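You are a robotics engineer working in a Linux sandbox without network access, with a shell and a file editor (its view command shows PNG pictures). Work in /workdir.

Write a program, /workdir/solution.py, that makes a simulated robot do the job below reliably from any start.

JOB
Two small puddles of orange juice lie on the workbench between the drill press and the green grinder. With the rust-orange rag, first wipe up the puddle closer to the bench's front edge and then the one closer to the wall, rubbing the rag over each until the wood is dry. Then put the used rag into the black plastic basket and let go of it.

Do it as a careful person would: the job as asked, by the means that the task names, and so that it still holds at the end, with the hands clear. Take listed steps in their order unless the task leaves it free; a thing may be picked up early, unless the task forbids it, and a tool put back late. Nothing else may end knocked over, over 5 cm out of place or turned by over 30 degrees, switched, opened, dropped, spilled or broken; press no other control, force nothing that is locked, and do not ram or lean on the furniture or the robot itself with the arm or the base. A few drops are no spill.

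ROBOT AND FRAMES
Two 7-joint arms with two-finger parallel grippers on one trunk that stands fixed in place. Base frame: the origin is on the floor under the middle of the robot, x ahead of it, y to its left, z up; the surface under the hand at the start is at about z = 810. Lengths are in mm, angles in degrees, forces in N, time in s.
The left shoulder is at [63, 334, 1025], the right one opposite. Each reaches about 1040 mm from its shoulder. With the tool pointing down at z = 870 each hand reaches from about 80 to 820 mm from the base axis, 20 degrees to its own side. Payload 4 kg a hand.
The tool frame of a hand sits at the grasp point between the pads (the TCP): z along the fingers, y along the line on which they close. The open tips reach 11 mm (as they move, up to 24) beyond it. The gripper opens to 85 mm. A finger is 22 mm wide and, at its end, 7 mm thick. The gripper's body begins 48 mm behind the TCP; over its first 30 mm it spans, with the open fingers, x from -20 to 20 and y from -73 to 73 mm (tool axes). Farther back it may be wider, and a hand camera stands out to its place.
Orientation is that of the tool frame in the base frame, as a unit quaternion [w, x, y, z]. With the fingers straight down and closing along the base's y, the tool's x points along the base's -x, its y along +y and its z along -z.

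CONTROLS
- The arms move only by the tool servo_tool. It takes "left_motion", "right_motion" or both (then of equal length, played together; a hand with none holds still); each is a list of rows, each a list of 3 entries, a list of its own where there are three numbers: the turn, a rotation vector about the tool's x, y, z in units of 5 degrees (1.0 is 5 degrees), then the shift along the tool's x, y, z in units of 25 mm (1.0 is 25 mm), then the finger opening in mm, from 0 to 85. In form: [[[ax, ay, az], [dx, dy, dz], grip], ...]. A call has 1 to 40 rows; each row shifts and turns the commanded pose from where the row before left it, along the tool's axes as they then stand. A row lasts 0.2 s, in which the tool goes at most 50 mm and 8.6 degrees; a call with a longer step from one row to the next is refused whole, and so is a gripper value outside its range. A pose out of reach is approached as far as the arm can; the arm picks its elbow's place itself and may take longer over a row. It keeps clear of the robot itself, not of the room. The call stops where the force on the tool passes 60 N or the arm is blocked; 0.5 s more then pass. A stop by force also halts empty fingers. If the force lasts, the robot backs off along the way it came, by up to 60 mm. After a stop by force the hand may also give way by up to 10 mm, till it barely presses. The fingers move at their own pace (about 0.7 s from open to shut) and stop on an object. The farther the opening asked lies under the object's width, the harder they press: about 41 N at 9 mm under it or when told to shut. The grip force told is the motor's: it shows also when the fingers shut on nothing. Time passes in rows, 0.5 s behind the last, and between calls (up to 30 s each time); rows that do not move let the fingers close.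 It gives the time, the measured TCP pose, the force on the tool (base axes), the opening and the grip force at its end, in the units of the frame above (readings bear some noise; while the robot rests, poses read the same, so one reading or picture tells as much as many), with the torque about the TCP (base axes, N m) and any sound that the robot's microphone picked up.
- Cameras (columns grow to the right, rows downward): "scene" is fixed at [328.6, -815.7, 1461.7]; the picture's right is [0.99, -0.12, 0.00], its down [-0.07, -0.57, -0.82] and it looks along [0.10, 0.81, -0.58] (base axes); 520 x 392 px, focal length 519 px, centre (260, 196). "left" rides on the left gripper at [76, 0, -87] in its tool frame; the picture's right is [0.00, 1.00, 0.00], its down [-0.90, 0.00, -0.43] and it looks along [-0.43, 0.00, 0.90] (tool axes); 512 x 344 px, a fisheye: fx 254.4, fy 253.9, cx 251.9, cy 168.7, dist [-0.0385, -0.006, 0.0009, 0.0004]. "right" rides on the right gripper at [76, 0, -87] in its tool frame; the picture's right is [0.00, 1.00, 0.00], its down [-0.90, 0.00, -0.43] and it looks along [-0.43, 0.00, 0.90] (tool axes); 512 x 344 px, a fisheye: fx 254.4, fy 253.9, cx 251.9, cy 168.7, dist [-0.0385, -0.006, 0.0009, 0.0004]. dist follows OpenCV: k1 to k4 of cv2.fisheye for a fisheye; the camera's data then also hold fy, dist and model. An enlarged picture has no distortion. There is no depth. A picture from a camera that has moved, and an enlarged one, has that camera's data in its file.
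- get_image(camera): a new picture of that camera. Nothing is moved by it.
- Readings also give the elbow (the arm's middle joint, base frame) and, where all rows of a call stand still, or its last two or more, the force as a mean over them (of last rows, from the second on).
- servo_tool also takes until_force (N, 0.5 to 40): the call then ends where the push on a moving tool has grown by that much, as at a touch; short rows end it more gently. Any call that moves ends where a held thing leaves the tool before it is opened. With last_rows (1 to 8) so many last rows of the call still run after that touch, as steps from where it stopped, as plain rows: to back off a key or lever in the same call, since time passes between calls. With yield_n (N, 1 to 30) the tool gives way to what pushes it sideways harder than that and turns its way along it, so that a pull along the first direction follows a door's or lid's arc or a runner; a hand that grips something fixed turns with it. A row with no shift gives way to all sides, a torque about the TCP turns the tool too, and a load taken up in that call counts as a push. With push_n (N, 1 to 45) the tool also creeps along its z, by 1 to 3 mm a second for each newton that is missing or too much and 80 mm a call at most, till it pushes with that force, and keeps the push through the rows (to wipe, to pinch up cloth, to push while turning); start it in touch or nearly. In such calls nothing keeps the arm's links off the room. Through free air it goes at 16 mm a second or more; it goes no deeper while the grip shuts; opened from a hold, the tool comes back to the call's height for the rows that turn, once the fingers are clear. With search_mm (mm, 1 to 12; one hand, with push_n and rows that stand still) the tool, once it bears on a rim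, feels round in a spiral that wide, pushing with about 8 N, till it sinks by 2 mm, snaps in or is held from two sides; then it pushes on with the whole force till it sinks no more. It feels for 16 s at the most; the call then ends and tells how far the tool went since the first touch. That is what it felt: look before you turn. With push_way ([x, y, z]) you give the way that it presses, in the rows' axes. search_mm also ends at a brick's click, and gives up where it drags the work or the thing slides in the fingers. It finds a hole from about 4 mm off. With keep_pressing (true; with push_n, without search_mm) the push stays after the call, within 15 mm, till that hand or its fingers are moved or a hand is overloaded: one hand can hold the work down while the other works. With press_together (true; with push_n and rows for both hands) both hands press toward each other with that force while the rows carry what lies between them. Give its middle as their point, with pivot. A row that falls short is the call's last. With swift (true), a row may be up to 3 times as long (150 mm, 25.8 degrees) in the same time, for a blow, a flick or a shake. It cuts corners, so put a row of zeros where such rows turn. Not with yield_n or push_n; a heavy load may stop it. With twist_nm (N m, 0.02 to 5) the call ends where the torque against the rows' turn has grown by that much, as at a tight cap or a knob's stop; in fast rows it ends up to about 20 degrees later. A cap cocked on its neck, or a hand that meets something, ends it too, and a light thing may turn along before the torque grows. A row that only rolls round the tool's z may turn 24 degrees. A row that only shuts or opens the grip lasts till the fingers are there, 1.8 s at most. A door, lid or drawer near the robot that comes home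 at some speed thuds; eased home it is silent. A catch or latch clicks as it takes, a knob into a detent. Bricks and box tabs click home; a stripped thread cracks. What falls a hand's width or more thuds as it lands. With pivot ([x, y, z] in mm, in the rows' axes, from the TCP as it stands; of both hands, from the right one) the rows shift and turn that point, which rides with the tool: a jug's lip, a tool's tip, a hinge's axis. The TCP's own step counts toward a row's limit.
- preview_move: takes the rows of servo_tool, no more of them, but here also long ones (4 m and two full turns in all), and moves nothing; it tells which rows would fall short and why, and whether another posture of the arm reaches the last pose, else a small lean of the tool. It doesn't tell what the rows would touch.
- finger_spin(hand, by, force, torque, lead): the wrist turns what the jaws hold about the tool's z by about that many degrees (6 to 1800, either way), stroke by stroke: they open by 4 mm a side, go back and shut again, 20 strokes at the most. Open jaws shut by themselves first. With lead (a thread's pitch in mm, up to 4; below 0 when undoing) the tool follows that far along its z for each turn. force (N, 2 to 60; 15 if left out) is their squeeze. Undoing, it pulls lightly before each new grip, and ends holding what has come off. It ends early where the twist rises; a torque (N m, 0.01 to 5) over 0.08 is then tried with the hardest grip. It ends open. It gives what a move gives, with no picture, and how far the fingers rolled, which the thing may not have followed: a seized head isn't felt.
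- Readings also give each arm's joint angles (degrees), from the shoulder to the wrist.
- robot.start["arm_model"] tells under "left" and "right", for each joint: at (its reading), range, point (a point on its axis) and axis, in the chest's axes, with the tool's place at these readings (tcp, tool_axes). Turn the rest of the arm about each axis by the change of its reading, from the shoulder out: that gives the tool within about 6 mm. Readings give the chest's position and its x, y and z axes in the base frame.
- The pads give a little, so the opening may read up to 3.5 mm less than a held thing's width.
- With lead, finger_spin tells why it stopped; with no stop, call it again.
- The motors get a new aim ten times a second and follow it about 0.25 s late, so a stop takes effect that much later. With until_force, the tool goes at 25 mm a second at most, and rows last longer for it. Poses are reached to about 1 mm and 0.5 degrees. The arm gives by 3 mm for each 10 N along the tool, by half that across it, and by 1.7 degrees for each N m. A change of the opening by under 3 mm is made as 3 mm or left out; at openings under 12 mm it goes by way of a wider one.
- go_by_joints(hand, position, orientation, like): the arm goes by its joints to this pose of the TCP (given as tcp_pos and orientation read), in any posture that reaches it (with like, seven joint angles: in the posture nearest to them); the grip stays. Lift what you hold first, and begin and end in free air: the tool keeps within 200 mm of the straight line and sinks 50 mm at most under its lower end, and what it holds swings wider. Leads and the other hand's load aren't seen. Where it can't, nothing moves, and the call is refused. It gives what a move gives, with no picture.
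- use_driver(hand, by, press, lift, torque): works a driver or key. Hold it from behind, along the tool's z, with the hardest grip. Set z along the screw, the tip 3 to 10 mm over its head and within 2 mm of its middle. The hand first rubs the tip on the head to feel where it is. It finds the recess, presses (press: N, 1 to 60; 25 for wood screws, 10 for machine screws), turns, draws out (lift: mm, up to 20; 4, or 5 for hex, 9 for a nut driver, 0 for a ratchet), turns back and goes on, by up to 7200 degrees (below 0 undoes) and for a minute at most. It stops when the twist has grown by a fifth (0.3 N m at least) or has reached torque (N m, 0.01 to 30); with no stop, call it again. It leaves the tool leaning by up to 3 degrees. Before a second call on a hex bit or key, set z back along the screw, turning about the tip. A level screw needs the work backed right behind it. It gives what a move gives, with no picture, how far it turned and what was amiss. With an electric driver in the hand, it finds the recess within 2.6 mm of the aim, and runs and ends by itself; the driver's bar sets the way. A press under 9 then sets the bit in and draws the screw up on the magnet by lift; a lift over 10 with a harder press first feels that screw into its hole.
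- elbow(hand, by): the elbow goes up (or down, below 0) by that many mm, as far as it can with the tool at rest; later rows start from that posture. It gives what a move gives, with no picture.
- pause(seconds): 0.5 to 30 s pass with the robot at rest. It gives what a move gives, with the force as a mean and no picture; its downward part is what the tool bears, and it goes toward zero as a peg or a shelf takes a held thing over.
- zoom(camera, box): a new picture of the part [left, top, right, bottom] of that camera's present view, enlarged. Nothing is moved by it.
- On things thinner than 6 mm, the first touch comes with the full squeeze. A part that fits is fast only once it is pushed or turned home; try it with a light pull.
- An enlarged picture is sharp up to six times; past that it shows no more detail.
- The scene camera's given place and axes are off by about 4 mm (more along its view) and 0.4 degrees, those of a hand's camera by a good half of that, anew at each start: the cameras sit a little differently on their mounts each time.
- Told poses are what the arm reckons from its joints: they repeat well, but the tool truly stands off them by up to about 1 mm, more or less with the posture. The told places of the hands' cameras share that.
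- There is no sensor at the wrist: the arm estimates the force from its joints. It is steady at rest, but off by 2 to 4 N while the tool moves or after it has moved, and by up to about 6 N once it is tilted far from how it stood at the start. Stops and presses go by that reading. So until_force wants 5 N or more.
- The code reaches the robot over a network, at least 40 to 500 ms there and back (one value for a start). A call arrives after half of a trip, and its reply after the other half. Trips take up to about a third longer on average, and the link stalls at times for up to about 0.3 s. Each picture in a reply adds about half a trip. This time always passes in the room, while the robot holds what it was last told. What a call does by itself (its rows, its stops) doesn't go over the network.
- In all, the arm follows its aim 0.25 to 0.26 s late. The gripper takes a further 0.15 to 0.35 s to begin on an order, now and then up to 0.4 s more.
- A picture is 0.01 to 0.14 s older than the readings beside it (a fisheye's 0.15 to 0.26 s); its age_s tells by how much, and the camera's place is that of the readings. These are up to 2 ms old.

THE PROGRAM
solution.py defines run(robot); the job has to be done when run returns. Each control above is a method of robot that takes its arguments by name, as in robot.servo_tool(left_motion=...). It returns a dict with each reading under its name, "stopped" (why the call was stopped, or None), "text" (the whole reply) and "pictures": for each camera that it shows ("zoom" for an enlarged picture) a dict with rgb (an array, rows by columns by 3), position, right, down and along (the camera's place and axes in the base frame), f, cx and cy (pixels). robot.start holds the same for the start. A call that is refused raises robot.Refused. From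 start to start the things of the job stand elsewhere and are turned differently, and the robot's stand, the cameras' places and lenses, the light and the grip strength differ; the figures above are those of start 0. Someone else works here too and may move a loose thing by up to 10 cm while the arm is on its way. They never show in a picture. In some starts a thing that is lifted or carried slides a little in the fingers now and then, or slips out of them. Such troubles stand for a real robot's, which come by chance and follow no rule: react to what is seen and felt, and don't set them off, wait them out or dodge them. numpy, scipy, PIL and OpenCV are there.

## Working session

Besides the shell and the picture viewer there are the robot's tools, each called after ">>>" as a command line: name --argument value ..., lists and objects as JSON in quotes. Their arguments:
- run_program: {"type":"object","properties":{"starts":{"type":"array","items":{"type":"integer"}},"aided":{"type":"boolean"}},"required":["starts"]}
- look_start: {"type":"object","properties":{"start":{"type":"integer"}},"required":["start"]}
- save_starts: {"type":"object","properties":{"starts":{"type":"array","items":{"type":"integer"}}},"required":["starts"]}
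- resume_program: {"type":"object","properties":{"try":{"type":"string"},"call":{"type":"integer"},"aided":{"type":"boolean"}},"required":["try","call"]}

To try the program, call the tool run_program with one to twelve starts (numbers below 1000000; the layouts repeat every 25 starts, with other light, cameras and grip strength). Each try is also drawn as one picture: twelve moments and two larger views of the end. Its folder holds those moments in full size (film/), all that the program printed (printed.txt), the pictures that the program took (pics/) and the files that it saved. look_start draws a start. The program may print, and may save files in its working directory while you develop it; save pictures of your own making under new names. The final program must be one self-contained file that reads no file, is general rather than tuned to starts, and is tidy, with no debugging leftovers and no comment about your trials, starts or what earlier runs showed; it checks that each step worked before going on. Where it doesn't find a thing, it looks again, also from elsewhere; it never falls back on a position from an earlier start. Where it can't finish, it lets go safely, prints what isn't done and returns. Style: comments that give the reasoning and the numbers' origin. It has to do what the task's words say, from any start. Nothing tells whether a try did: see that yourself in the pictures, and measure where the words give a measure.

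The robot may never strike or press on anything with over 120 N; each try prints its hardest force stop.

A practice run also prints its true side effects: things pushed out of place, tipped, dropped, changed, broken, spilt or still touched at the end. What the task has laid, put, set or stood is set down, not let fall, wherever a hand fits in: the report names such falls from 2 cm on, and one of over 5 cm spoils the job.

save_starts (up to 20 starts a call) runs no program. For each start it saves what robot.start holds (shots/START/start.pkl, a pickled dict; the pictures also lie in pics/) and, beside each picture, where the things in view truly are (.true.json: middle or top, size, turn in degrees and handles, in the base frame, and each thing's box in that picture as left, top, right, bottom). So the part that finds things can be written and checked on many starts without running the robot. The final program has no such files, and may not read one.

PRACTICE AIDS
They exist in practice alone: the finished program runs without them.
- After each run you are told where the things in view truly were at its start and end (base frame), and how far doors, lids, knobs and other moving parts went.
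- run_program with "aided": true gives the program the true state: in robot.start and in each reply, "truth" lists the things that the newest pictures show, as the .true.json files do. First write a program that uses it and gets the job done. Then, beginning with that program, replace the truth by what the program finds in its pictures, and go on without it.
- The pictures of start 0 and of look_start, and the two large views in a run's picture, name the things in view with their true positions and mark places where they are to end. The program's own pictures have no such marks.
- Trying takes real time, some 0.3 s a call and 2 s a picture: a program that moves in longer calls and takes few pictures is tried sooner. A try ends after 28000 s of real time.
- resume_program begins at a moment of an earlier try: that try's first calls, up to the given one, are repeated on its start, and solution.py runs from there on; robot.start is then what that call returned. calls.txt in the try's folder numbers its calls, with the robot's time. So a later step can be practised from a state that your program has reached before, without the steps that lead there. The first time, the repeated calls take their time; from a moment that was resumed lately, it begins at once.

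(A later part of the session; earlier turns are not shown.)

>>> run_program --starts '[1001,2030,3058,4085,5111,6138,7166,8194,9223,10250,11267,12293]'

```text
start 1001: the program ran to its end; ended at 148 s after 80 calls; force stops 0; side effects: none; picture: runs/019_start1001/film.png
truly, at the start (base frame, mm): shop rag middle [820.0, 48.0, 811.0], its own corners [[921.0, -1.0, 811.0], [919.0, -1.0, 813.0], [721.0, 4.0, 812.0], [721.0, 1.0, 811.0]], 52% lying open; plastic basket middle [364.0, -96.0, 855.0], turned -91.0 degrees; drill press chuck middle [640.0, 330.0, 1207.0], turned to 0.0 degrees (shut 0.0, open 360.0); drill press quill middle [640.0, 330.0, 1307.0], slid to -0.0 (shut 0.0, open 70.0); wire wheel middle [540.0, -225.0, 970.0], turned to 0.0 degrees (shut 0.0, open 360.0); drill press feed lever middle [690.0, 226.0, 1370.0], turned to -0.0 degrees (shut 0.0, open 120.0); aluminium spacer middle [430.0, 340.0, 820.0], turned -90.0 degrees; bench grinder switch middle [450.0, -360.0, 853.0], turned to -0.0 degrees (shut 0.0, open 50.0); pine cleat middle [430.0, 450.0, 820.0], turned -90.0 degrees
truly, at the end (base frame, mm): shop rag middle [368.0, -96.0, 828.0], its own corners [[371.0, -61.0, 815.0], [384.0, -75.0, 815.0], [403.0, -160.0, 815.0], [411.0, -154.0, 815.0]], 18% lying open; plastic basket middle [364.0, -96.0, 855.0], turned -91.0 degrees; wire wheel middle [540.0, -225.0, 970.0], turned to 0.0 degrees (shut 0.0, open 360.0); drill press guard middle [506.0, 330.0, 1300.0], turned to 85.0 degrees (shut 0.0, open 85.0); drill press chuck middle [640.0, 330.0, 1207.0], turned to 0.0 degrees (shut 0.0, open 360.0); bench grinder switch middle [450.0, -360.0, 853.0], turned to -0.0 degrees (shut 0.0, open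 50.0); drill press quill middle [640.0, 330.0, 1307.0], slid to -0.0 (shut 0.0, open 70.0); aluminium spacer middle [430.0, 340.0, 820.0], turned -90.0 degrees; pine cleat middle [430.0, 450.0, 820.0], turned -90.0 degrees
truly, parts that move: drill press chuck turns from 0 (shut) to 360 (open) degrees: 0 at the start, 0 to 0 on the way, 0 at the end; drill press quill slides from 0 (shut) to 70 (open) mm: -0 at the start, -0 to -0 on the way, -0 at the end; wire wheel turns from 0 (shut) to 360 (open) degrees: 0 at the start, 0 to 0 on the way, 0 at the end; drill press feed lever turns from 0 (shut) to 120 (open) degrees: -0 at the start, -0 to -0 on the way, -0 at the end; bench grinder switch turns from 0 (shut) to 50 (open) degrees: -0 at the start, -0 to -0 on the way, -0 at the end; drill press guard turns from 0 (shut) to 85 (open) degrees: 85 at the start, 85 to 85 on the way, 85 at the end
The wood is dry and the rag is in the basket.

start 2030: the program ran to its end; ended at 145 s after 113 calls; force stops 0; side effects: none; picture: runs/019_start2030/film.png
truly, at the start (base frame, mm): shop rag middle [820.0, -52.0, 811.0], its own corners [[921.0, -101.0, 811.0], [919.0, -101.0, 813.0], [721.0, -96.0, 812.0], [721.0, -99.0, 811.0]], 52% lying open; plastic basket middle [352.0, -287.0, 855.0], turned 83.0 degrees; drill press guard middle [506.0, 230.0, 1300.0], turned to 85.0 degrees (shut 0.0, open 85.0); wire wheel middle [540.0, -325.0, 970.0], turned to 0.0 degrees (shut 0.0, open 360.0); drill press chuck middle [640.0, 230.0, 1207.0], turned to 0.0 degrees (shut 0.0, open 360.0); drill press quill middle [640.0, 230.0, 1307.0], slid to -0.0 (shut 0.0, open 70.0); drill press feed lever middle [690.0, 126.0, 1370.0], turned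 to -0.0 degrees (shut 0.0, open 120.0); bench grinder switch middle [450.0, -460.0, 853.0], turned to -0.0 degrees (shut 0.0, open 50.0); aluminium spacer middle [430.0, 240.0, 820.0], turned -90.0 degrees; buffing wheel middle [540.0, -635.0, 970.0], turned to 0.0 degrees (shut 0.0, open 360.0)
truly, at the end (base frame, mm): shop rag middle [356.0, -282.0, 825.0], its own corners [[360.0, -224.0, 817.0], [362.0, -232.0, 815.0], [412.0, -257.0, 815.0], [402.0, -254.0, 815.0]], 21% lying open; plastic basket middle [352.0, -287.0, 855.0], turned 83.0 degrees; wire wheel middle [540.0, -325.0, 970.0], turned to 0.0 degrees (shut 0.0, open 360.0); drill press guard middle [506.0, 230.0, 1300.0], turned to 85.0 degrees (shut 0.0, open 85.0); bench grinder switch middle [450.0, -460.0, 853.0], turned to -0.0 degrees (shut 0.0, open 50.0); drill press chuck middle [640.0, 230.0, 1207.0], turned to 0.0 degrees (shut 0.0, open 360.0); aluminium spacer middle [430.0, 240.0, 820.0], turned -90.0 degrees; drill press quill middle [640.0, 230.0, 1307.0], slid to -0.0 (shut 0.0, open 70.0); pine cleat middle [430.0, 350.0, 820.0], turned -90.0 degrees; buffing wheel middle [540.0, -635.0, 970.0], turned to 0.0 degrees (shut 0.0, open 360.0)
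truly, parts that move: drill press guard turns from 0 (shut) to 85 (open) degrees: 85 at the start, 85 to 85 on the way, 85 at the end; wire wheel turns from 0 (shut) to 360 (open) degrees: 0 at the start, 0 to 0 on the way, 0 at the end; drill press chuck turns from 0 (shut) to 360 (open) degrees: 0 at the start, 0 to 0 on the way, 0 at the end; drill press quill slides from 0 (shut) to 70 (open) mm: -0 at the start, -0 to -0 on the way, -0 at the end; drill press feed lever turns from 0 (shut) to 120 (open) degrees: -0 at the start, -0 to -0 on the way, -0 at the end; bench grinder switch turns from 0 (shut) to 50 (open) degrees: -0 at the start, -0 to -0 on the way, -0 at the end; buffing wheel turns from 0 (shut) to 360 (open) degrees: 0 at the start, 0 to 0 on the way, 0 at the end
Again: the rag isn't wholly in the basket
The wood is dry and the rag is in the basket.

start 3058: the program ran to its end; ended at 115 s after 80 calls; force stops 0; side effects: none; picture: runs/019_start3058/film.png
truly, at the start (base frame, mm): shop rag middle [820.0, -2.0, 811.0], its own corners [[921.0, -51.0, 811.0], [919.0, -51.0, 813.0], [721.0, -46.0, 812.0], [721.0, -49.0, 811.0]], 52% lying open; plastic basket middle [409.0, -171.0, 855.0], turned 11.0 degrees; drill press guard middle [506.0, 280.0, 1300.0], turned to 85.0 degrees (shut 0.0, open 85.0); wire wheel middle [540.0, -275.0, 970.0], turned to 0.0 degrees (shut 0.0, open 360.0); drill press chuck middle [640.0, 280.0, 1207.0], turned to 0.0 degrees (shut 0.0, open 360.0); drill press quill middle [640.0, 280.0, 1307.0], slid to -0.0 (shut 0.0, open 70.0); drill press feed lever middle [690.0, 176.0, 1370.0], turned to -0.0 degrees (shut 0.0, open 120.0); bench grinder switch middle [450.0, -410.0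, 853.0], turned to -0.0 degrees (shut 0.0, open 50.0); aluminium spacer middle [430.0, 290.0, 820.0], turned -90.0 degrees
truly, at the end (base frame, mm): shop rag middle [410.0, -170.0, 827.0], its own corners [[412.0, -156.0, 815.0], [421.0, -170.0, 815.0], [334.0, -179.0, 815.0], [366.0, -179.0, 816.0]], 18% lying open; plastic basket middle [409.0, -171.0, 855.0], turned 11.0 degrees; wire wheel middle [540.0, -275.0, 970.0], turned to 0.0 degrees (shut 0.0, open 360.0); drill press guard middle [506.0, 280.0, 1300.0], turned to 85.0 degrees (shut 0.0, open 85.0); bench grinder switch middle [450.0, -410.0, 853.0], turned to -0.0 degrees (shut 0.0, open 50.0); drill press chuck middle [640.0, 280.0, 1207.0], turned to 0.0 degrees (shut 0.0, open 360.0); drill press quill middle [640.0, 280.0, 1307.0], slid to -0.0 (shut 0.0, open 70.0); aluminium spacer middle [430.0, 290.0, 820.0], turned -90.0 degrees; pine cleat middle [430.0, 400.0, 820.0], turned -90.0 degrees; angle bracket middle [777.0, -200.0, 835.0], turned -90.0 degrees; buffing wheel middle [540.0, -585.0, 970.0], turned to 0.0 degrees (shut 0.0, open 360.0)
truly, parts that move: drill press guard turns from 0 (shut) to 85 (open) degrees: 85 at the start, 85 to 85 on the way, 85 at the end; wire wheel turns from 0 (shut) to 360 (open) degrees: 0 at the start, 0 to 0 on the way, 0 at the end; drill press chuck turns from 0 (shut) to 360 (open) degrees: 0 at the start, 0 to 0 on the way, 0 at the end; drill press quill slides from 0 (shut) to 70 (open) mm: -0 at the start, -0 to -0 on the way, -0 at the end; drill press feed lever turns from 0 (shut) to 120 (open) degrees: -0 at the start, -0 to -0 on the way, -0 at the end; bench grinder switch turns from 0 (shut) to 50 (open) degrees: -0 at the start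, -0 to -0 on the way, -0 at the end; buffing wheel turns from 0 (shut) to 360 (open) degrees: 0 at the start, 0 to 0 on the way, 0 at the end
The wood is dry and the rag is in the basket.

start 4085: the program ran to its end; ended at 119 s after 80 calls; force stops 0; side effects: none; picture: runs/019_start4085/film.png
truly, at the start (base frame, mm): shop rag middle [820.0, -52.0, 811.0], its own corners [[921.0, -101.0, 811.0], [919.0, -101.0, 813.0], [721.0, -96.0, 812.0], [721.0, -99.0, 811.0]], 52% lying open; plastic basket middle [414.0, -164.0, 855.0], turned -71.0 degrees; drill press guard middle [506.0, 230.0, 1300.0], turned to 85.0 degrees (shut 0.0, open 85.0); drill press chuck middle [640.0, 230.0, 1207.0], turned to 0.0 degrees (shut 0.0, open 360.0); drill press switch middle [570.0, 255.0, 1373.0], turned to -0.0 degrees (shut 0.0, open 50.0); wire wheel middle [540.0, -325.0, 970.0], turned to 0.0 degrees (shut 0.0, open 360.0); drill press quill middle [640.0, 230.0, 1307.0], slid to -0.0 (shut 0.0, open 70.0); drill press feed lever middle [690.0, 126.0, 1370.0], turned to -0.0 degrees (shut 0.0, open 120.0); aluminium spacer middle [430.0, 240.0, 820.0], turned -90.0 degrees; pine cleat middle [430.0, 350.0, 820.0], turned -90.0 degrees
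truly, at the end (base frame, mm): shop rag middle [411.0, -169.0, 828.0], its own corners [[395.0, -180.0, 815.0], [399.0, -185.0, 816.0], [342.0, -132.0, 815.0], [341.0, -142.0, 815.0]], 19% lying open; plastic basket middle [414.0, -164.0, 855.0], turned -71.0 degrees; wire wheel middle [540.0, -325.0, 970.0], turned to 0.0 degrees (shut 0.0, open 360.0); drill press guard middle [506.0, 230.0, 1300.0], turned to 85.0 degrees (shut 0.0, open 85.0); drill press switch middle [570.0, 255.0, 1373.0], turned to -0.0 degrees (shut 0.0, open 50.0); drill press chuck middle [640.0, 230.0, 1207.0], turned to 0.0 degrees (shut 0.0, open 360.0); drill press quill middle [640.0, 230.0, 1307.0], slid to -0.0 (shut 0.0, open 70.0); aluminium spacer middle [430.0, 240.0, 820.0], turned -90.0 degrees; bench grinder switch middle [450.0, -460.0, 853.0], turned to -0.0 degrees (shut 0.0, open 50.0); pine cleat middle [430.0, 350.0, 820.0], turned -90.0 degrees; angle bracket middle [742.0, -250.0, 835.0], turned -90.0 degrees
truly, parts that move: drill press guard turns from 0 (shut) to 85 (open) degrees: 85 at the start, 85 to 85 on the way, 85 at the end; drill press chuck turns from 0 (shut) to 360 (open) degrees: 0 at the start, 0 to 0 on the way, 0 at the end; drill press switch turns from 0 (shut) to 50 (open) degrees: -0 at the start, -0 to -0 on the way, -0 at the end; wire wheel turns from 0 (shut) to 360 (open) degrees: 0 at the start, 0 to 0 on the way, 0 at the end; drill press quill slides from 0 (shut) to 70 (open) mm: -0 at the start, -0 to -0 on the way, -0 at the end; drill press feed lever turns from 0 (shut) to 120 (open) degrees: -0 at the start, -0 to -0 on the way, -0 at the end; bench grinder switch turns from 0 (shut) to 50 (open) degrees: -0 at the start,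 -0 to -0 on the way, -0 at the end
The wood is dry and the rag is in the basket.

start 5111: the program ran to its end; ended at 117 s after 80 calls; force stops 0; side effects: none; picture: runs/019_start5111/film.png
truly, at the start (base frame, mm): shop rag middle [820.0, -2.0, 811.0], its own corners [[921.0, -51.0, 811.0], [919.0, -51.0, 813.0], [721.0, -46.0, 812.0], [721.0, -49.0, 811.0]], 52% lying open; plastic basket middle [344.0, -241.0, 855.0], turned 91.0 degrees; drill press guard middle [506.0, 280.0, 1300.0], turned to 85.0 degrees (shut 0.0, open 85.0); wire wheel middle [540.0, -275.0, 970.0], turned to 0.0 degrees (shut 0.0, open 360.0); drill press chuck middle [640.0, 280.0, 1207.0], turned to 0.0 degrees (shut 0.0, open 360.0); drill press quill middle [640.0, 280.0, 1307.0], slid to -0.0 (shut 0.0, open 70.0); drill press feed lever middle [690.0, 176.0, 1370.0], turned to -0.0 degrees (shut 0.0, open 120.0); aluminium spacer middle [430.0, 290.0, 820.0], turned -90.0 degrees; bench grinder switch middle [450.0, -410.0, 853.0], turned to -0.0 degrees (shut 0.0, open 50.0)
truly, at the end (base frame, mm): shop rag middle [343.0, -243.0, 826.0], its own corners [[366.0, -249.0, 816.0], [369.0, -243.0, 815.0], [346.0, -307.0, 815.0], [354.0, -307.0, 815.0]], 19% lying open; plastic basket middle [344.0, -241.0, 855.0], turned 91.0 degrees; wire wheel middle [540.0, -275.0, 970.0], turned to 0.0 degrees (shut 0.0, open 360.0); drill press guard middle [506.0, 280.0, 1300.0], turned to 85.0 degrees (shut 0.0, open 85.0); bench grinder switch middle [450.0, -410.0, 853.0], turned to -0.0 degrees (shut 0.0, open 50.0); drill press chuck middle [640.0, 280.0, 1207.0], turned to 0.0 degrees (shut 0.0, open 360.0); drill press quill middle [640.0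, 280.0, 1307.0], slid to -0.0 (shut 0.0, open 70.0); aluminium spacer middle [430.0, 290.0, 820.0], turned -90.0 degrees; pine cleat middle [430.0, 400.0, 820.0], turned -90.0 degrees; buffing wheel middle [540.0, -585.0, 970.0], turned to 0.0 degrees (shut 0.0, open 360.0)
truly, parts that move: drill press guard turns from 0 (shut) to 85 (open) degrees: 85 at the start, 85 to 85 on the way, 85 at the end; wire wheel turns from 0 (shut) to 360 (open) degrees: 0 at the start, 0 to 0 on the way, 0 at the end; drill press chuck turns from 0 (shut) to 360 (open) degrees: 0 at the start, 0 to 0 on the way, 0 at the end; drill press quill slides from 0 (shut) to 70 (open) mm: -0 at the start, -0 to -0 on the way, -0 at the end; drill press feed lever turns from 0 (shut) to 120 (open) degrees: -0 at the start, -0 to -0 on the way, -0 at the end; bench grinder switch turns from 0 (shut) to 50 (open) degrees: -0 at the start, -0 to -0 on the way, -0 at the end; buffing wheel turns from 0 (shut) to 360 (open) degrees: 0 at the start, 0 to 0 on the way, 0 at the end
The wood is dry and the rag is in the basket.

start 6138: the program ran to its end; ended at 145 s after 113 calls; force stops 0; side effects: none; picture: runs/019_start6138/film.png
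truly, at the start (base frame, mm): shop rag middle [820.0, -2.0, 811.0], its own corners [[921.0, -51.0, 811.0], [919.0, -51.0, 813.0], [721.0, -46.0, 812.0], [721.0, -49.0, 811.0]], 52% lying open; plastic basket middle [369.0, -200.0, 855.0], turned -96.0 degrees; wire wheel middle [540.0, -275.0, 970.0], turned to 0.0 degrees (shut 0.0, open 360.0); drill press chuck middle [640.0, 280.0, 1207.0], turned to 0.0 degrees (shut 0.0, open 360.0); drill press quill middle [640.0, 280.0, 1307.0], slid to -0.0 (shut 0.0, open 70.0); bench grinder switch middle [450.0, -410.0, 853.0], turned to -0.0 degrees (shut 0.0, open 50.0); drill press feed lever middle [690.0, 176.0, 1370.0], turned to -0.0 degrees (shut 0.0, open 120.0); aluminium spacer middle [430.0, 290.0, 820.0], turned -90.0 degrees; buffing wheel middle [540.0, -585.0, 970.0], turned to 0.0 degrees (shut 0.0, open 360.0)
truly, at the end (base frame, mm): shop rag middle [368.0, -197.0, 830.0], its own corners [[388.0, -177.0, 815.0], [383.0, -173.0, 816.0], [410.0, -191.0, 815.0], [376.0, -194.0, 824.0]], 14% lying open; plastic basket middle [369.0, -200.0, 855.0], turned -96.0 degrees; wire wheel middle [540.0, -275.0, 970.0], turned to 0.0 degrees (shut 0.0, open 360.0); drill press guard middle [506.0, 280.0, 1300.0], turned to 85.0 degrees (shut 0.0, open 85.0); bench grinder switch middle [450.0, -410.0, 853.0], turned to -0.0 degrees (shut 0.0, open 50.0); drill press chuck middle [640.0, 280.0, 1207.0], turned to 0.0 degrees (shut 0.0, open 360.0); drill press quill middle [640.0, 280.0, 1307.0], slid to -0.0 (shut 0.0, open 70.0); aluminium spacer middle [430.0, 290.0, 820.0], turned -90.0 degrees; pine cleat middle [430.0, 400.0, 820.0], turned -90.0 degrees; buffing wheel middle [540.0, -585.0, 970.0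], turned to 0.0 degrees (shut 0.0, open 360.0)
truly, parts that move: wire wheel turns from 0 (shut) to 360 (open) degrees: 0 at the start, 0 to 0 on the way, 0 at the end; drill press chuck turns from 0 (shut) to 360 (open) degrees: 0 at the start, 0 to 0 on the way, 0 at the end; drill press quill slides from 0 (shut) to 70 (open) mm: -0 at the start, -0 to -0 on the way, -0 at the end; bench grinder switch turns from 0 (shut) to 50 (open) degrees: -0 at the start, -0 to -0 on the way, -0 at the end; drill press feed lever turns from 0 (shut) to 120 (open) degrees: -0 at the start, -0 to -0 on the way, -0 at the end; buffing wheel turns from 0 (shut) to 360 (open) degrees: 0 at the start, 0 to 0 on the way, 0 at the end; drill press guard turns from 0 (shut) to 85 (open) degrees: 85 at the start, 85 to 85 on the way, 85 at the end
Again: the rag isn't wholly in the basket
The wood is dry and the rag is in the basket.

start 7166: the program ran to its end; ended at 116 s after 80 calls; force stops 0; side effects: none; picture: runs/019_start7166/film.png
truly, at the start (base frame, mm): shop rag middle [820.0, -52.0, 811.0], its own corners [[921.0, -101.0, 811.0], [919.0, -101.0, 813.0], [721.0, -96.0, 812.0], [721.0, -99.0, 811.0]], 52% lying open; plastic basket middle [408.0, -204.0, 855.0], turned -128.0 degrees; wire wheel middle [540.0, -325.0, 970.0], turned to 0.0 degrees (shut 0.0, open 360.0); drill press chuck middle [640.0, 230.0, 1207.0], turned to 0.0 degrees (shut 0.0, open 360.0); drill press quill middle [640.0, 230.0, 1307.0], slid to -0.0 (shut 0.0, open 70.0); drill press feed lever middle [690.0, 126.0, 1370.0], turned to -0.0 degrees (shut 0.0, open 120.0); aluminium spacer middle [430.0, 240.0, 820.0], turned -90.0 degrees; bench grinder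 switch middle [450.0, -460.0, 853.0], turned to -0.0 degrees (shut 0.0, open 50.0); pine cleat middle [430.0, 350.0, 820.0], turned -90.0 degrees
truly, at the end (base frame, mm): shop rag middle [410.0, -200.0, 827.0], its own corners [[431.0, -218.0, 815.0], [462.0, -219.0, 815.0], [343.0, -236.0, 815.0], [346.0, -249.0, 815.0]], 21% lying open; plastic basket middle [408.0, -204.0, 855.0], turned -128.0 degrees; wire wheel middle [540.0, -325.0, 970.0], turned to 0.0 degrees (shut 0.0, open 360.0); drill press guard middle [506.0, 230.0, 1300.0], turned to 85.0 degrees (shut 0.0, open 85.0); drill press chuck middle [640.0, 230.0, 1207.0], turned to 0.0 degrees (shut 0.0, open 360.0); drill press quill middle [640.0, 230.0, 1307.0], slid to -0.0 (shut 0.0, open 70.0); aluminium spacer middle [430.0, 240.0, 820.0], turned -90.0 degrees; pine cleat middle [430.0, 350.0, 820.0], turned -90.0 degrees
truly, parts that move: wire wheel turns from 0 (shut) to 360 (open) degrees: 0 at the start, 0 to 0 on the way, 0 at the end; drill press chuck turns from 0 (shut) to 360 (open) degrees: 0 at the start, 0 to 0 on the way, 0 at the end; drill press quill slides from 0 (shut) to 70 (open) mm: -0 at the start, -0 to -0 on the way, -0 at the end; drill press feed lever turns from 0 (shut) to 120 (open) degrees: -0 at the start, -0 to -0 on the way, -0 at the end; bench grinder switch turns from 0 (shut) to 50 (open) degrees: -0 at the start, -0 to -0 on the way, -0 at the end; drill press guard turns from 0 (shut) to 85 (open) degrees: 85 at the start, 85 to 85 on the way, 85 at the end
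The wood is dry and the rag is in the basket.

start 8194: the program ran to its end; ended at 110 s after 80 calls; force stops 0; side effects: none; picture: runs/019_start8194/film.png
truly, at the start (base frame, mm): shop rag middle [820.0, -52.0, 811.0], its own corners [[921.0, -101.0, 811.0], [919.0, -101.0, 813.0], [721.0, -96.0, 812.0], [721.0, -99.0, 811.0]], 52% lying open; plastic basket middle [403.0, -182.0, 855.0], turned -131.0 degrees; drill press guard middle [506.0, 230.0, 1300.0], turned to 85.0 degrees (shut 0.0, open 85.0); wire wheel middle [540.0, -325.0, 970.0], turned to 0.0 degrees (shut 0.0, open 360.0); drill press chuck middle [640.0, 230.0, 1207.0], turned to 0.0 degrees (shut 0.0, open 360.0); drill press quill middle [640.0, 230.0, 1307.0], slid to -0.0 (shut 0.0, open 70.0); drill press feed lever middle [690.0, 126.0, 1370.0], turned to -0.0 degrees (shut 0.0, open 120.0); bench grinder switch middle [450.0, -460.0, 853.0], turned to -0.0 degrees (shut 0.0, open 50.0); aluminium spacer middle [430.0, 240.0, 820.0], turned -90.0 degrees
truly, at the end (base frame, mm): shop rag middle [405.0, -188.0, 827.0], its own corners [[433.0, -189.0, 815.0], [450.0, -214.0, 815.0], [373.0, -261.0, 816.0], [378.0, -263.0, 815.0]], 22% lying open; plastic basket middle [403.0, -182.0, 855.0], turned -131.0 degrees; wire wheel middle [540.0, -325.0, 970.0], turned to 0.0 degrees (shut 0.0, open 360.0); drill press guard middle [506.0, 230.0, 1300.0], turned to 85.0 degrees (shut 0.0, open 85.0); drill press chuck middle [640.0, 230.0, 1207.0], turned to 0.0 degrees (shut 0.0, open 360.0); bench grinder switch middle [450.0, -460.0, 853.0], turned to -0.0 degrees (shut 0.0, open 50.0); drill press quill middle [640.0, 230.0, 1307.0], slid to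 -0.0 (shut 0.0, open 70.0); aluminium spacer middle [430.0, 240.0, 820.0], turned -90.0 degrees; pine cleat middle [430.0, 350.0, 820.0], turned -90.0 degrees; angle bracket middle [757.0, -250.0, 835.0], turned -90.0 degrees
truly, parts that move: drill press guard turns from 0 (shut) to 85 (open) degrees: 85 at the start, 85 to 85 on the way, 85 at the end; wire wheel turns from 0 (shut) to 360 (open) degrees: 0 at the start, 0 to 0 on the way, 0 at the end; drill press chuck turns from 0 (shut) to 360 (open) degrees: 0 at the start, 0 to 0 on the way, 0 at the end; drill press quill slides from 0 (shut) to 70 (open) mm: -0 at the start, -0 to -0 on the way, -0 at the end; drill press feed lever turns from 0 (shut) to 120 (open) degrees: -0 at the start, -0 to -0 on the way, -0 at the end; bench grinder switch turns from 0 (shut) to 50 (open) degrees: -0 at the start, -0 to -0 on the way, -0 at the end
The wood is dry and the rag is in the basket.

start 9223: the program ran to its end; ended at 234 s after 124 calls; force stops 0; side effects: none; picture: runs/019_start9223/film.png
truly, at the start (base frame, mm): shop rag middle [770.0, -52.0, 811.0], its own corners [[871.0, -101.0, 811.0], [869.0, -101.0, 813.0], [671.0, -96.0, 812.0], [671.0, -99.0, 811.0]], 52% lying open; plastic basket middle [342.0, -145.0, 855.0], turned 149.0 degrees; drill press guard middle [456.0, 230.0, 1300.0], turned to 85.0 degrees (shut 0.0, open 85.0); drill press chuck middle [590.0, 230.0, 1207.0], turned to 0.0 degrees (shut 0.0, open 360.0); wire wheel middle [490.0, -325.0, 970.0], turned to 0.0 degrees (shut 0.0, open 360.0); drill press quill middle [590.0, 230.0, 1307.0], slid to -0.0 (shut 0.0, open 70.0); aluminium spacer middle [380.0, 240.0, 820.0], turned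 -90.0 degrees; drill press feed lever middle [640.0, 126.0, 1370.0], turned to -0.0 degrees (shut 0.0, open 120.0); pine cleat middle [380.0, 350.0, 820.0], turned -90.0 degrees; bench grinder switch middle [400.0, -460.0, 853.0], turned to -0.0 degrees (shut 0.0, open 50.0)
truly, at the end (base frame, mm): shop rag middle [337.0, -154.0, 828.0], its own corners [[352.0, -180.0, 820.0], [342.0, -184.0, 815.0], [281.0, -184.0, 815.0], [285.0, -187.0, 815.0]], 21% lying open; plastic basket middle [342.0, -145.0, 855.0], turned 149.0 degrees; drill press guard middle [456.0, 230.0, 1300.0], turned to 85.0 degrees (shut 0.0, open 85.0); wire wheel middle [490.0, -325.0, 970.0], turned to 0.0 degrees (shut 0.0, open 360.0); drill press chuck middle [590.0, 230.0, 1207.0], turned to 0.0 degrees (shut 0.0, open 360.0); drill press quill middle [590.0, 230.0, 1307.0], slid to -0.0 (shut 0.0, open 70.0); aluminium spacer middle [380.0, 240.0, 820.0], turned -90.0 degrees; pine cleat middle [380.0, 350.0, 820.0], turned -90.0 degrees; bench grinder switch middle [400.0, -460.0, 853.0], turned to -0.0 degrees (shut 0.0, open 50.0)
truly, parts that move: drill press guard turns from 0 (shut) to 85 (open) degrees: 85 at the start, 85 to 85 on the way, 85 at the end; drill press chuck turns from 0 (shut) to 360 (open) degrees: 0 at the start, 0 to 0 on the way, 0 at the end; wire wheel turns from 0 (shut) to 360 (open) degrees: 0 at the start, 0 to 0 on the way, 0 at the end; drill press quill slides from 0 (shut) to 70 (open) mm: -0 at the start, -0 to -0 on the way, -0 at the end; drill press feed lever turns from 0 (shut) to 120 (open) degrees: -0 at the start, -0 to -0 on the way, -0 at the end; bench grinder switch turns from 0 (shut) to 50 (open) degrees: -0 at the start,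 -0 to -0 on the way, -0 at the end
Not done: get the wood at [552. -50.] quite dry

start 10250: the program ran to its end; ended at 119 s after 80 calls; force stops 0; side effects: none; picture: runs/019_start10250/film.png
truly, at the start (base frame, mm): shop rag middle [770.0, -52.0, 811.0], its own corners [[871.0, -101.0, 811.0], [869.0, -101.0, 813.0], [671.0, -96.0, 812.0], [671.0, -99.0, 811.0]], 52% lying open; plastic basket middle [388.0, -218.0, 855.0], turned -103.0 degrees; wire wheel middle [490.0, -325.0, 970.0], turned to 0.0 degrees (shut 0.0, open 360.0); drill press chuck middle [590.0, 230.0, 1207.0], turned to 0.0 degrees (shut 0.0, open 360.0); drill press quill middle [590.0, 230.0, 1307.0], slid to -0.0 (shut 0.0, open 70.0); aluminium spacer middle [380.0, 240.0, 820.0], turned -90.0 degrees; drill press feed lever middle [640.0, 126.0, 1370.0], turned to -0.0 degrees (shut 0.0, open 120.0); bench grinder switch middle [400.0, -460.0, 853.0], turned to -0.0 degrees (shut 0.0, open 50.0); pine cleat middle [380.0, 350.0, 820.0], turned -90.0 degrees; angle bracket middle [702.0, -250.0, 835.0], turned -90.0 degrees
truly, at the end (base frame, mm): shop rag middle [395.0, -221.0, 827.0], its own corners [[379.0, -189.0, 815.0], [412.0, -210.0, 815.0], [415.0, -303.0, 815.0], [418.0, -302.0, 815.0]], 22% lying open; plastic basket middle [388.0, -218.0, 855.0], turned -103.0 degrees; wire wheel middle [490.0, -325.0, 970.0], turned to 0.0 degrees (shut 0.0, open 360.0); drill press guard middle [456.0, 230.0, 1300.0], turned to 85.0 degrees (shut 0.0, open 85.0); bench grinder switch middle [400.0, -460.0, 853.0], turned to -0.0 degrees (shut 0.0, open 50.0); drill press chuck middle [590.0, 230.0, 1207.0], turned to 0.0 degrees (shut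 0.0, open 360.0); drill press quill middle [590.0, 230.0, 1307.0], slid to -0.0 (shut 0.0, open 70.0); aluminium spacer middle [380.0, 240.0, 820.0], turned -90.0 degrees; pine cleat middle [380.0, 350.0, 820.0], turned -90.0 degrees; angle bracket middle [702.0, -250.0, 835.0], turned -90.0 degrees; buffing wheel middle [490.0, -635.0, 970.0], turned to 0.0 degrees (shut 0.0, open 360.0)
truly, parts that move: wire wheel turns from 0 (shut) to 360 (open) degrees: 0 at the start, 0 to 0 on the way, 0 at the end; drill press chuck turns from 0 (shut) to 360 (open) degrees: 0 at the start, 0 to 0 on the way, 0 at the end; drill press quill slides from 0 (shut) to 70 (open) mm: -0 at the start, -0 to -0 on the way, -0 at the end; drill press feed lever turns from 0 (shut) to 120 (open) degrees: -0 at the start, -0 to -0 on the way, -0 at the end; bench grinder switch turns from 0 (shut) to 50 (open) degrees: -0 at the start, -0 to -0 on the way, -0 at the end; drill press guard turns from 0 (shut) to 85 (open) degrees: 85 at the start, 85 to 85 on the way, 85 at the end; buffing wheel turns from 0 (shut) to 360 (open) degrees: 0 at the start, 0 to 0 on the way, 0 at the end
The wood is dry and the rag is in the basket.

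start 11267: the program ran to its end; ended at 140 s after 80 calls; force stops 0; side effects: none; picture: runs/019_start11267/film.png
truly, at the start (base frame, mm): shop rag middle [820.0, -2.0, 811.0], its own corners [[921.0, -51.0, 811.0], [919.0, -51.0, 813.0], [721.0, -46.0, 812.0], [721.0, -49.0, 811.0]], 52% lying open; plastic basket middle [402.0, -112.0, 855.0], turned 146.0 degrees; drill press chuck middle [640.0, 280.0, 1207.0], turned to 0.0 degrees (shut 0.0, open 360.0); wire wheel middle [540.0, -275.0, 970.0], turned to 0.0 degrees (shut 0.0, open 360.0); aluminium spacer middle [430.0, 290.0, 820.0], turned -90.0 degrees; drill press feed lever middle [690.0, 176.0, 1370.0], turned to -0.0 degrees (shut 0.0, open 120.0); pine cleat middle [430.0, 400.0, 820.0], turned -90.0 degrees; bench grinder switch middle [450.0, -410.0, 853.0], turned to -0.0 degrees (shut 0.0, open 50.0)
truly, at the end (base frame, mm): shop rag middle [404.0, -113.0, 829.0], its own corners [[384.0, -140.0, 822.0], [383.0, -138.0, 815.0], [367.0, -69.0, 815.0], [355.0, -74.0, 815.0]], 15% lying open; plastic basket middle [402.0, -112.0, 855.0], turned 146.0 degrees; wire wheel middle [540.0, -275.0, 970.0], turned to 0.0 degrees (shut 0.0, open 360.0); drill press guard middle [506.0, 280.0, 1300.0], turned to 85.0 degrees (shut 0.0, open 85.0); drill press chuck middle [640.0, 280.0, 1207.0], turned to 0.0 degrees (shut 0.0, open 360.0); drill press quill middle [640.0, 280.0, 1307.0], slid to -0.0 (shut 0.0, open 70.0); aluminium spacer middle [430.0, 290.0, 820.0], turned -90.0 degrees; bench grinder switch middle [450.0, -410.0, 853.0], turned to -0.0 degrees (shut 0.0, open 50.0); pine cleat middle [430.0, 400.0, 820.0], turned -90.0 degrees
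truly, parts that move: drill press chuck turns from 0 (shut) to 360 (open) degrees: 0 at the start, 0 to 0 on the way, 0 at the end; wire wheel turns from 0 (shut) to 360 (open) degrees: 0 at the start, 0 to 0 on the way, 0 at the end; drill press feed lever turns from 0 (shut) to 120 (open) degrees: -0 at the start, -0 to -0 on the way, -0 at the end; bench grinder switch turns from 0 (shut) to 50 (open) degrees: -0 at the start, -0 to -0 on the way, -0 at the end; drill press guard turns from 0 (shut) to 85 (open) degrees: 85 at the start, 85 to 85 on the way, 85 at the end; drill press quill slides from 0 (shut) to 70 (open) mm: -0 at the start, -0 to -0 on the way, -0 at the end
The wood is dry and the rag is in the basket.

start 12293: the program ran to its end; ended at 120 s after 80 calls; force stops 0; side effects: none; picture: runs/019_start12293/film.png
truly, at the start (base frame, mm): shop rag middle [770.0, 48.0, 811.0], its own corners [[871.0, -1.0, 811.0], [869.0, -1.0, 813.0], [671.0, 4.0, 812.0], [671.0, 1.0, 811.0]], 52% lying open; plastic basket middle [338.0, -267.0, 855.0], turned 63.0 degrees; wire wheel middle [490.0, -225.0, 970.0], turned to 0.0 degrees (shut 0.0, open 360.0); drill press guard middle [456.0, 330.0, 1300.0], turned to 85.0 degrees (shut 0.0, open 85.0); drill press chuck middle [590.0, 330.0, 1207.0], turned to 0.0 degrees (shut 0.0, open 360.0); drill press quill middle [590.0, 330.0, 1307.0], slid to -0.0 (shut 0.0, open 70.0); bench grinder switch middle [400.0, -360.0, 853.0], turned to -0.0 degrees (shut 0.0, open 50.0); drill press feed lever middle [640.0, 226.0, 1370.0], turned to -0.0 degrees (shut 0.0, open 120.0); buffing wheel middle [490.0, -535.0, 970.0], turned to 0.0 degrees (shut 0.0, open 360.0);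 angle bracket middle [712.0, -150.0, 835.0], turned -90.0 degrees; aluminium spacer middle [380.0, 340.0, 820.0], turned -90.0 degrees
truly, at the end (base frame, mm): shop rag middle [346.0, -267.0, 832.0], its own corners [[387.0, -273.0, 815.0], [395.0, -273.0, 815.0], [351.0, -328.0, 815.0], [359.0, -315.0, 815.0]], 18% lying open; plastic basket middle [338.0, -267.0, 855.0], turned 63.0 degrees; wire wheel middle [490.0, -225.0, 970.0], turned to 0.0 degrees (shut 0.0, open 360.0); drill press guard middle [456.0, 330.0, 1300.0], turned to 85.0 degrees (shut 0.0, open 85.0); bench grinder switch middle [400.0, -360.0, 853.0], turned to -0.0 degrees (shut 0.0, open 50.0); buffing wheel middle [490.0, -535.0, 970.0], turned to 0.0 degrees (shut 0.0, open 360.0); drill press quill middle [590.0, 330.0, 1307.0], slid to -0.0 (shut 0.0, open 70.0); aluminium spacer middle [380.0, 340.0, 820.0], turned -90.0 degrees; pine cleat middle [380.0, 450.0, 820.0], turned -90.0 degrees; brass door knob middle [310.0, -640.0, 857.0], turned 0.0 degrees
truly, parts that move: wire wheel turns from 0 (shut) to 360 (open) degrees: 0 at the start, 0 to 0 on the way, 0 at the end; drill press guard turns from 0 (shut) to 85 (open) degrees: 85 at the start, 85 to 85 on the way, 85 at the end; drill press chuck turns from 0 (shut) to 360 (open) degrees: 0 at the start, 0 to 0 on the way, 0 at the end; drill press quill slides from 0 (shut) to 70 (open) mm: -0 at the start, -0 to -0 on the way, -0 at the end; bench grinder switch turns from 0 (shut) to 50 (open) degrees: -0 at the start, -0 to -0 on the way, -0 at the end; drill press feed lever turns from 0 (shut) to 120 (open) degrees: -0 at the start, -0 to -0 on the way, -0 at the end; buffing wheel turns from 0 (shut) to 360 (open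) degrees: 0 at the start, 0 to 0 on the way, 0 at the end
The wood is dry and the rag is in the basket.
```

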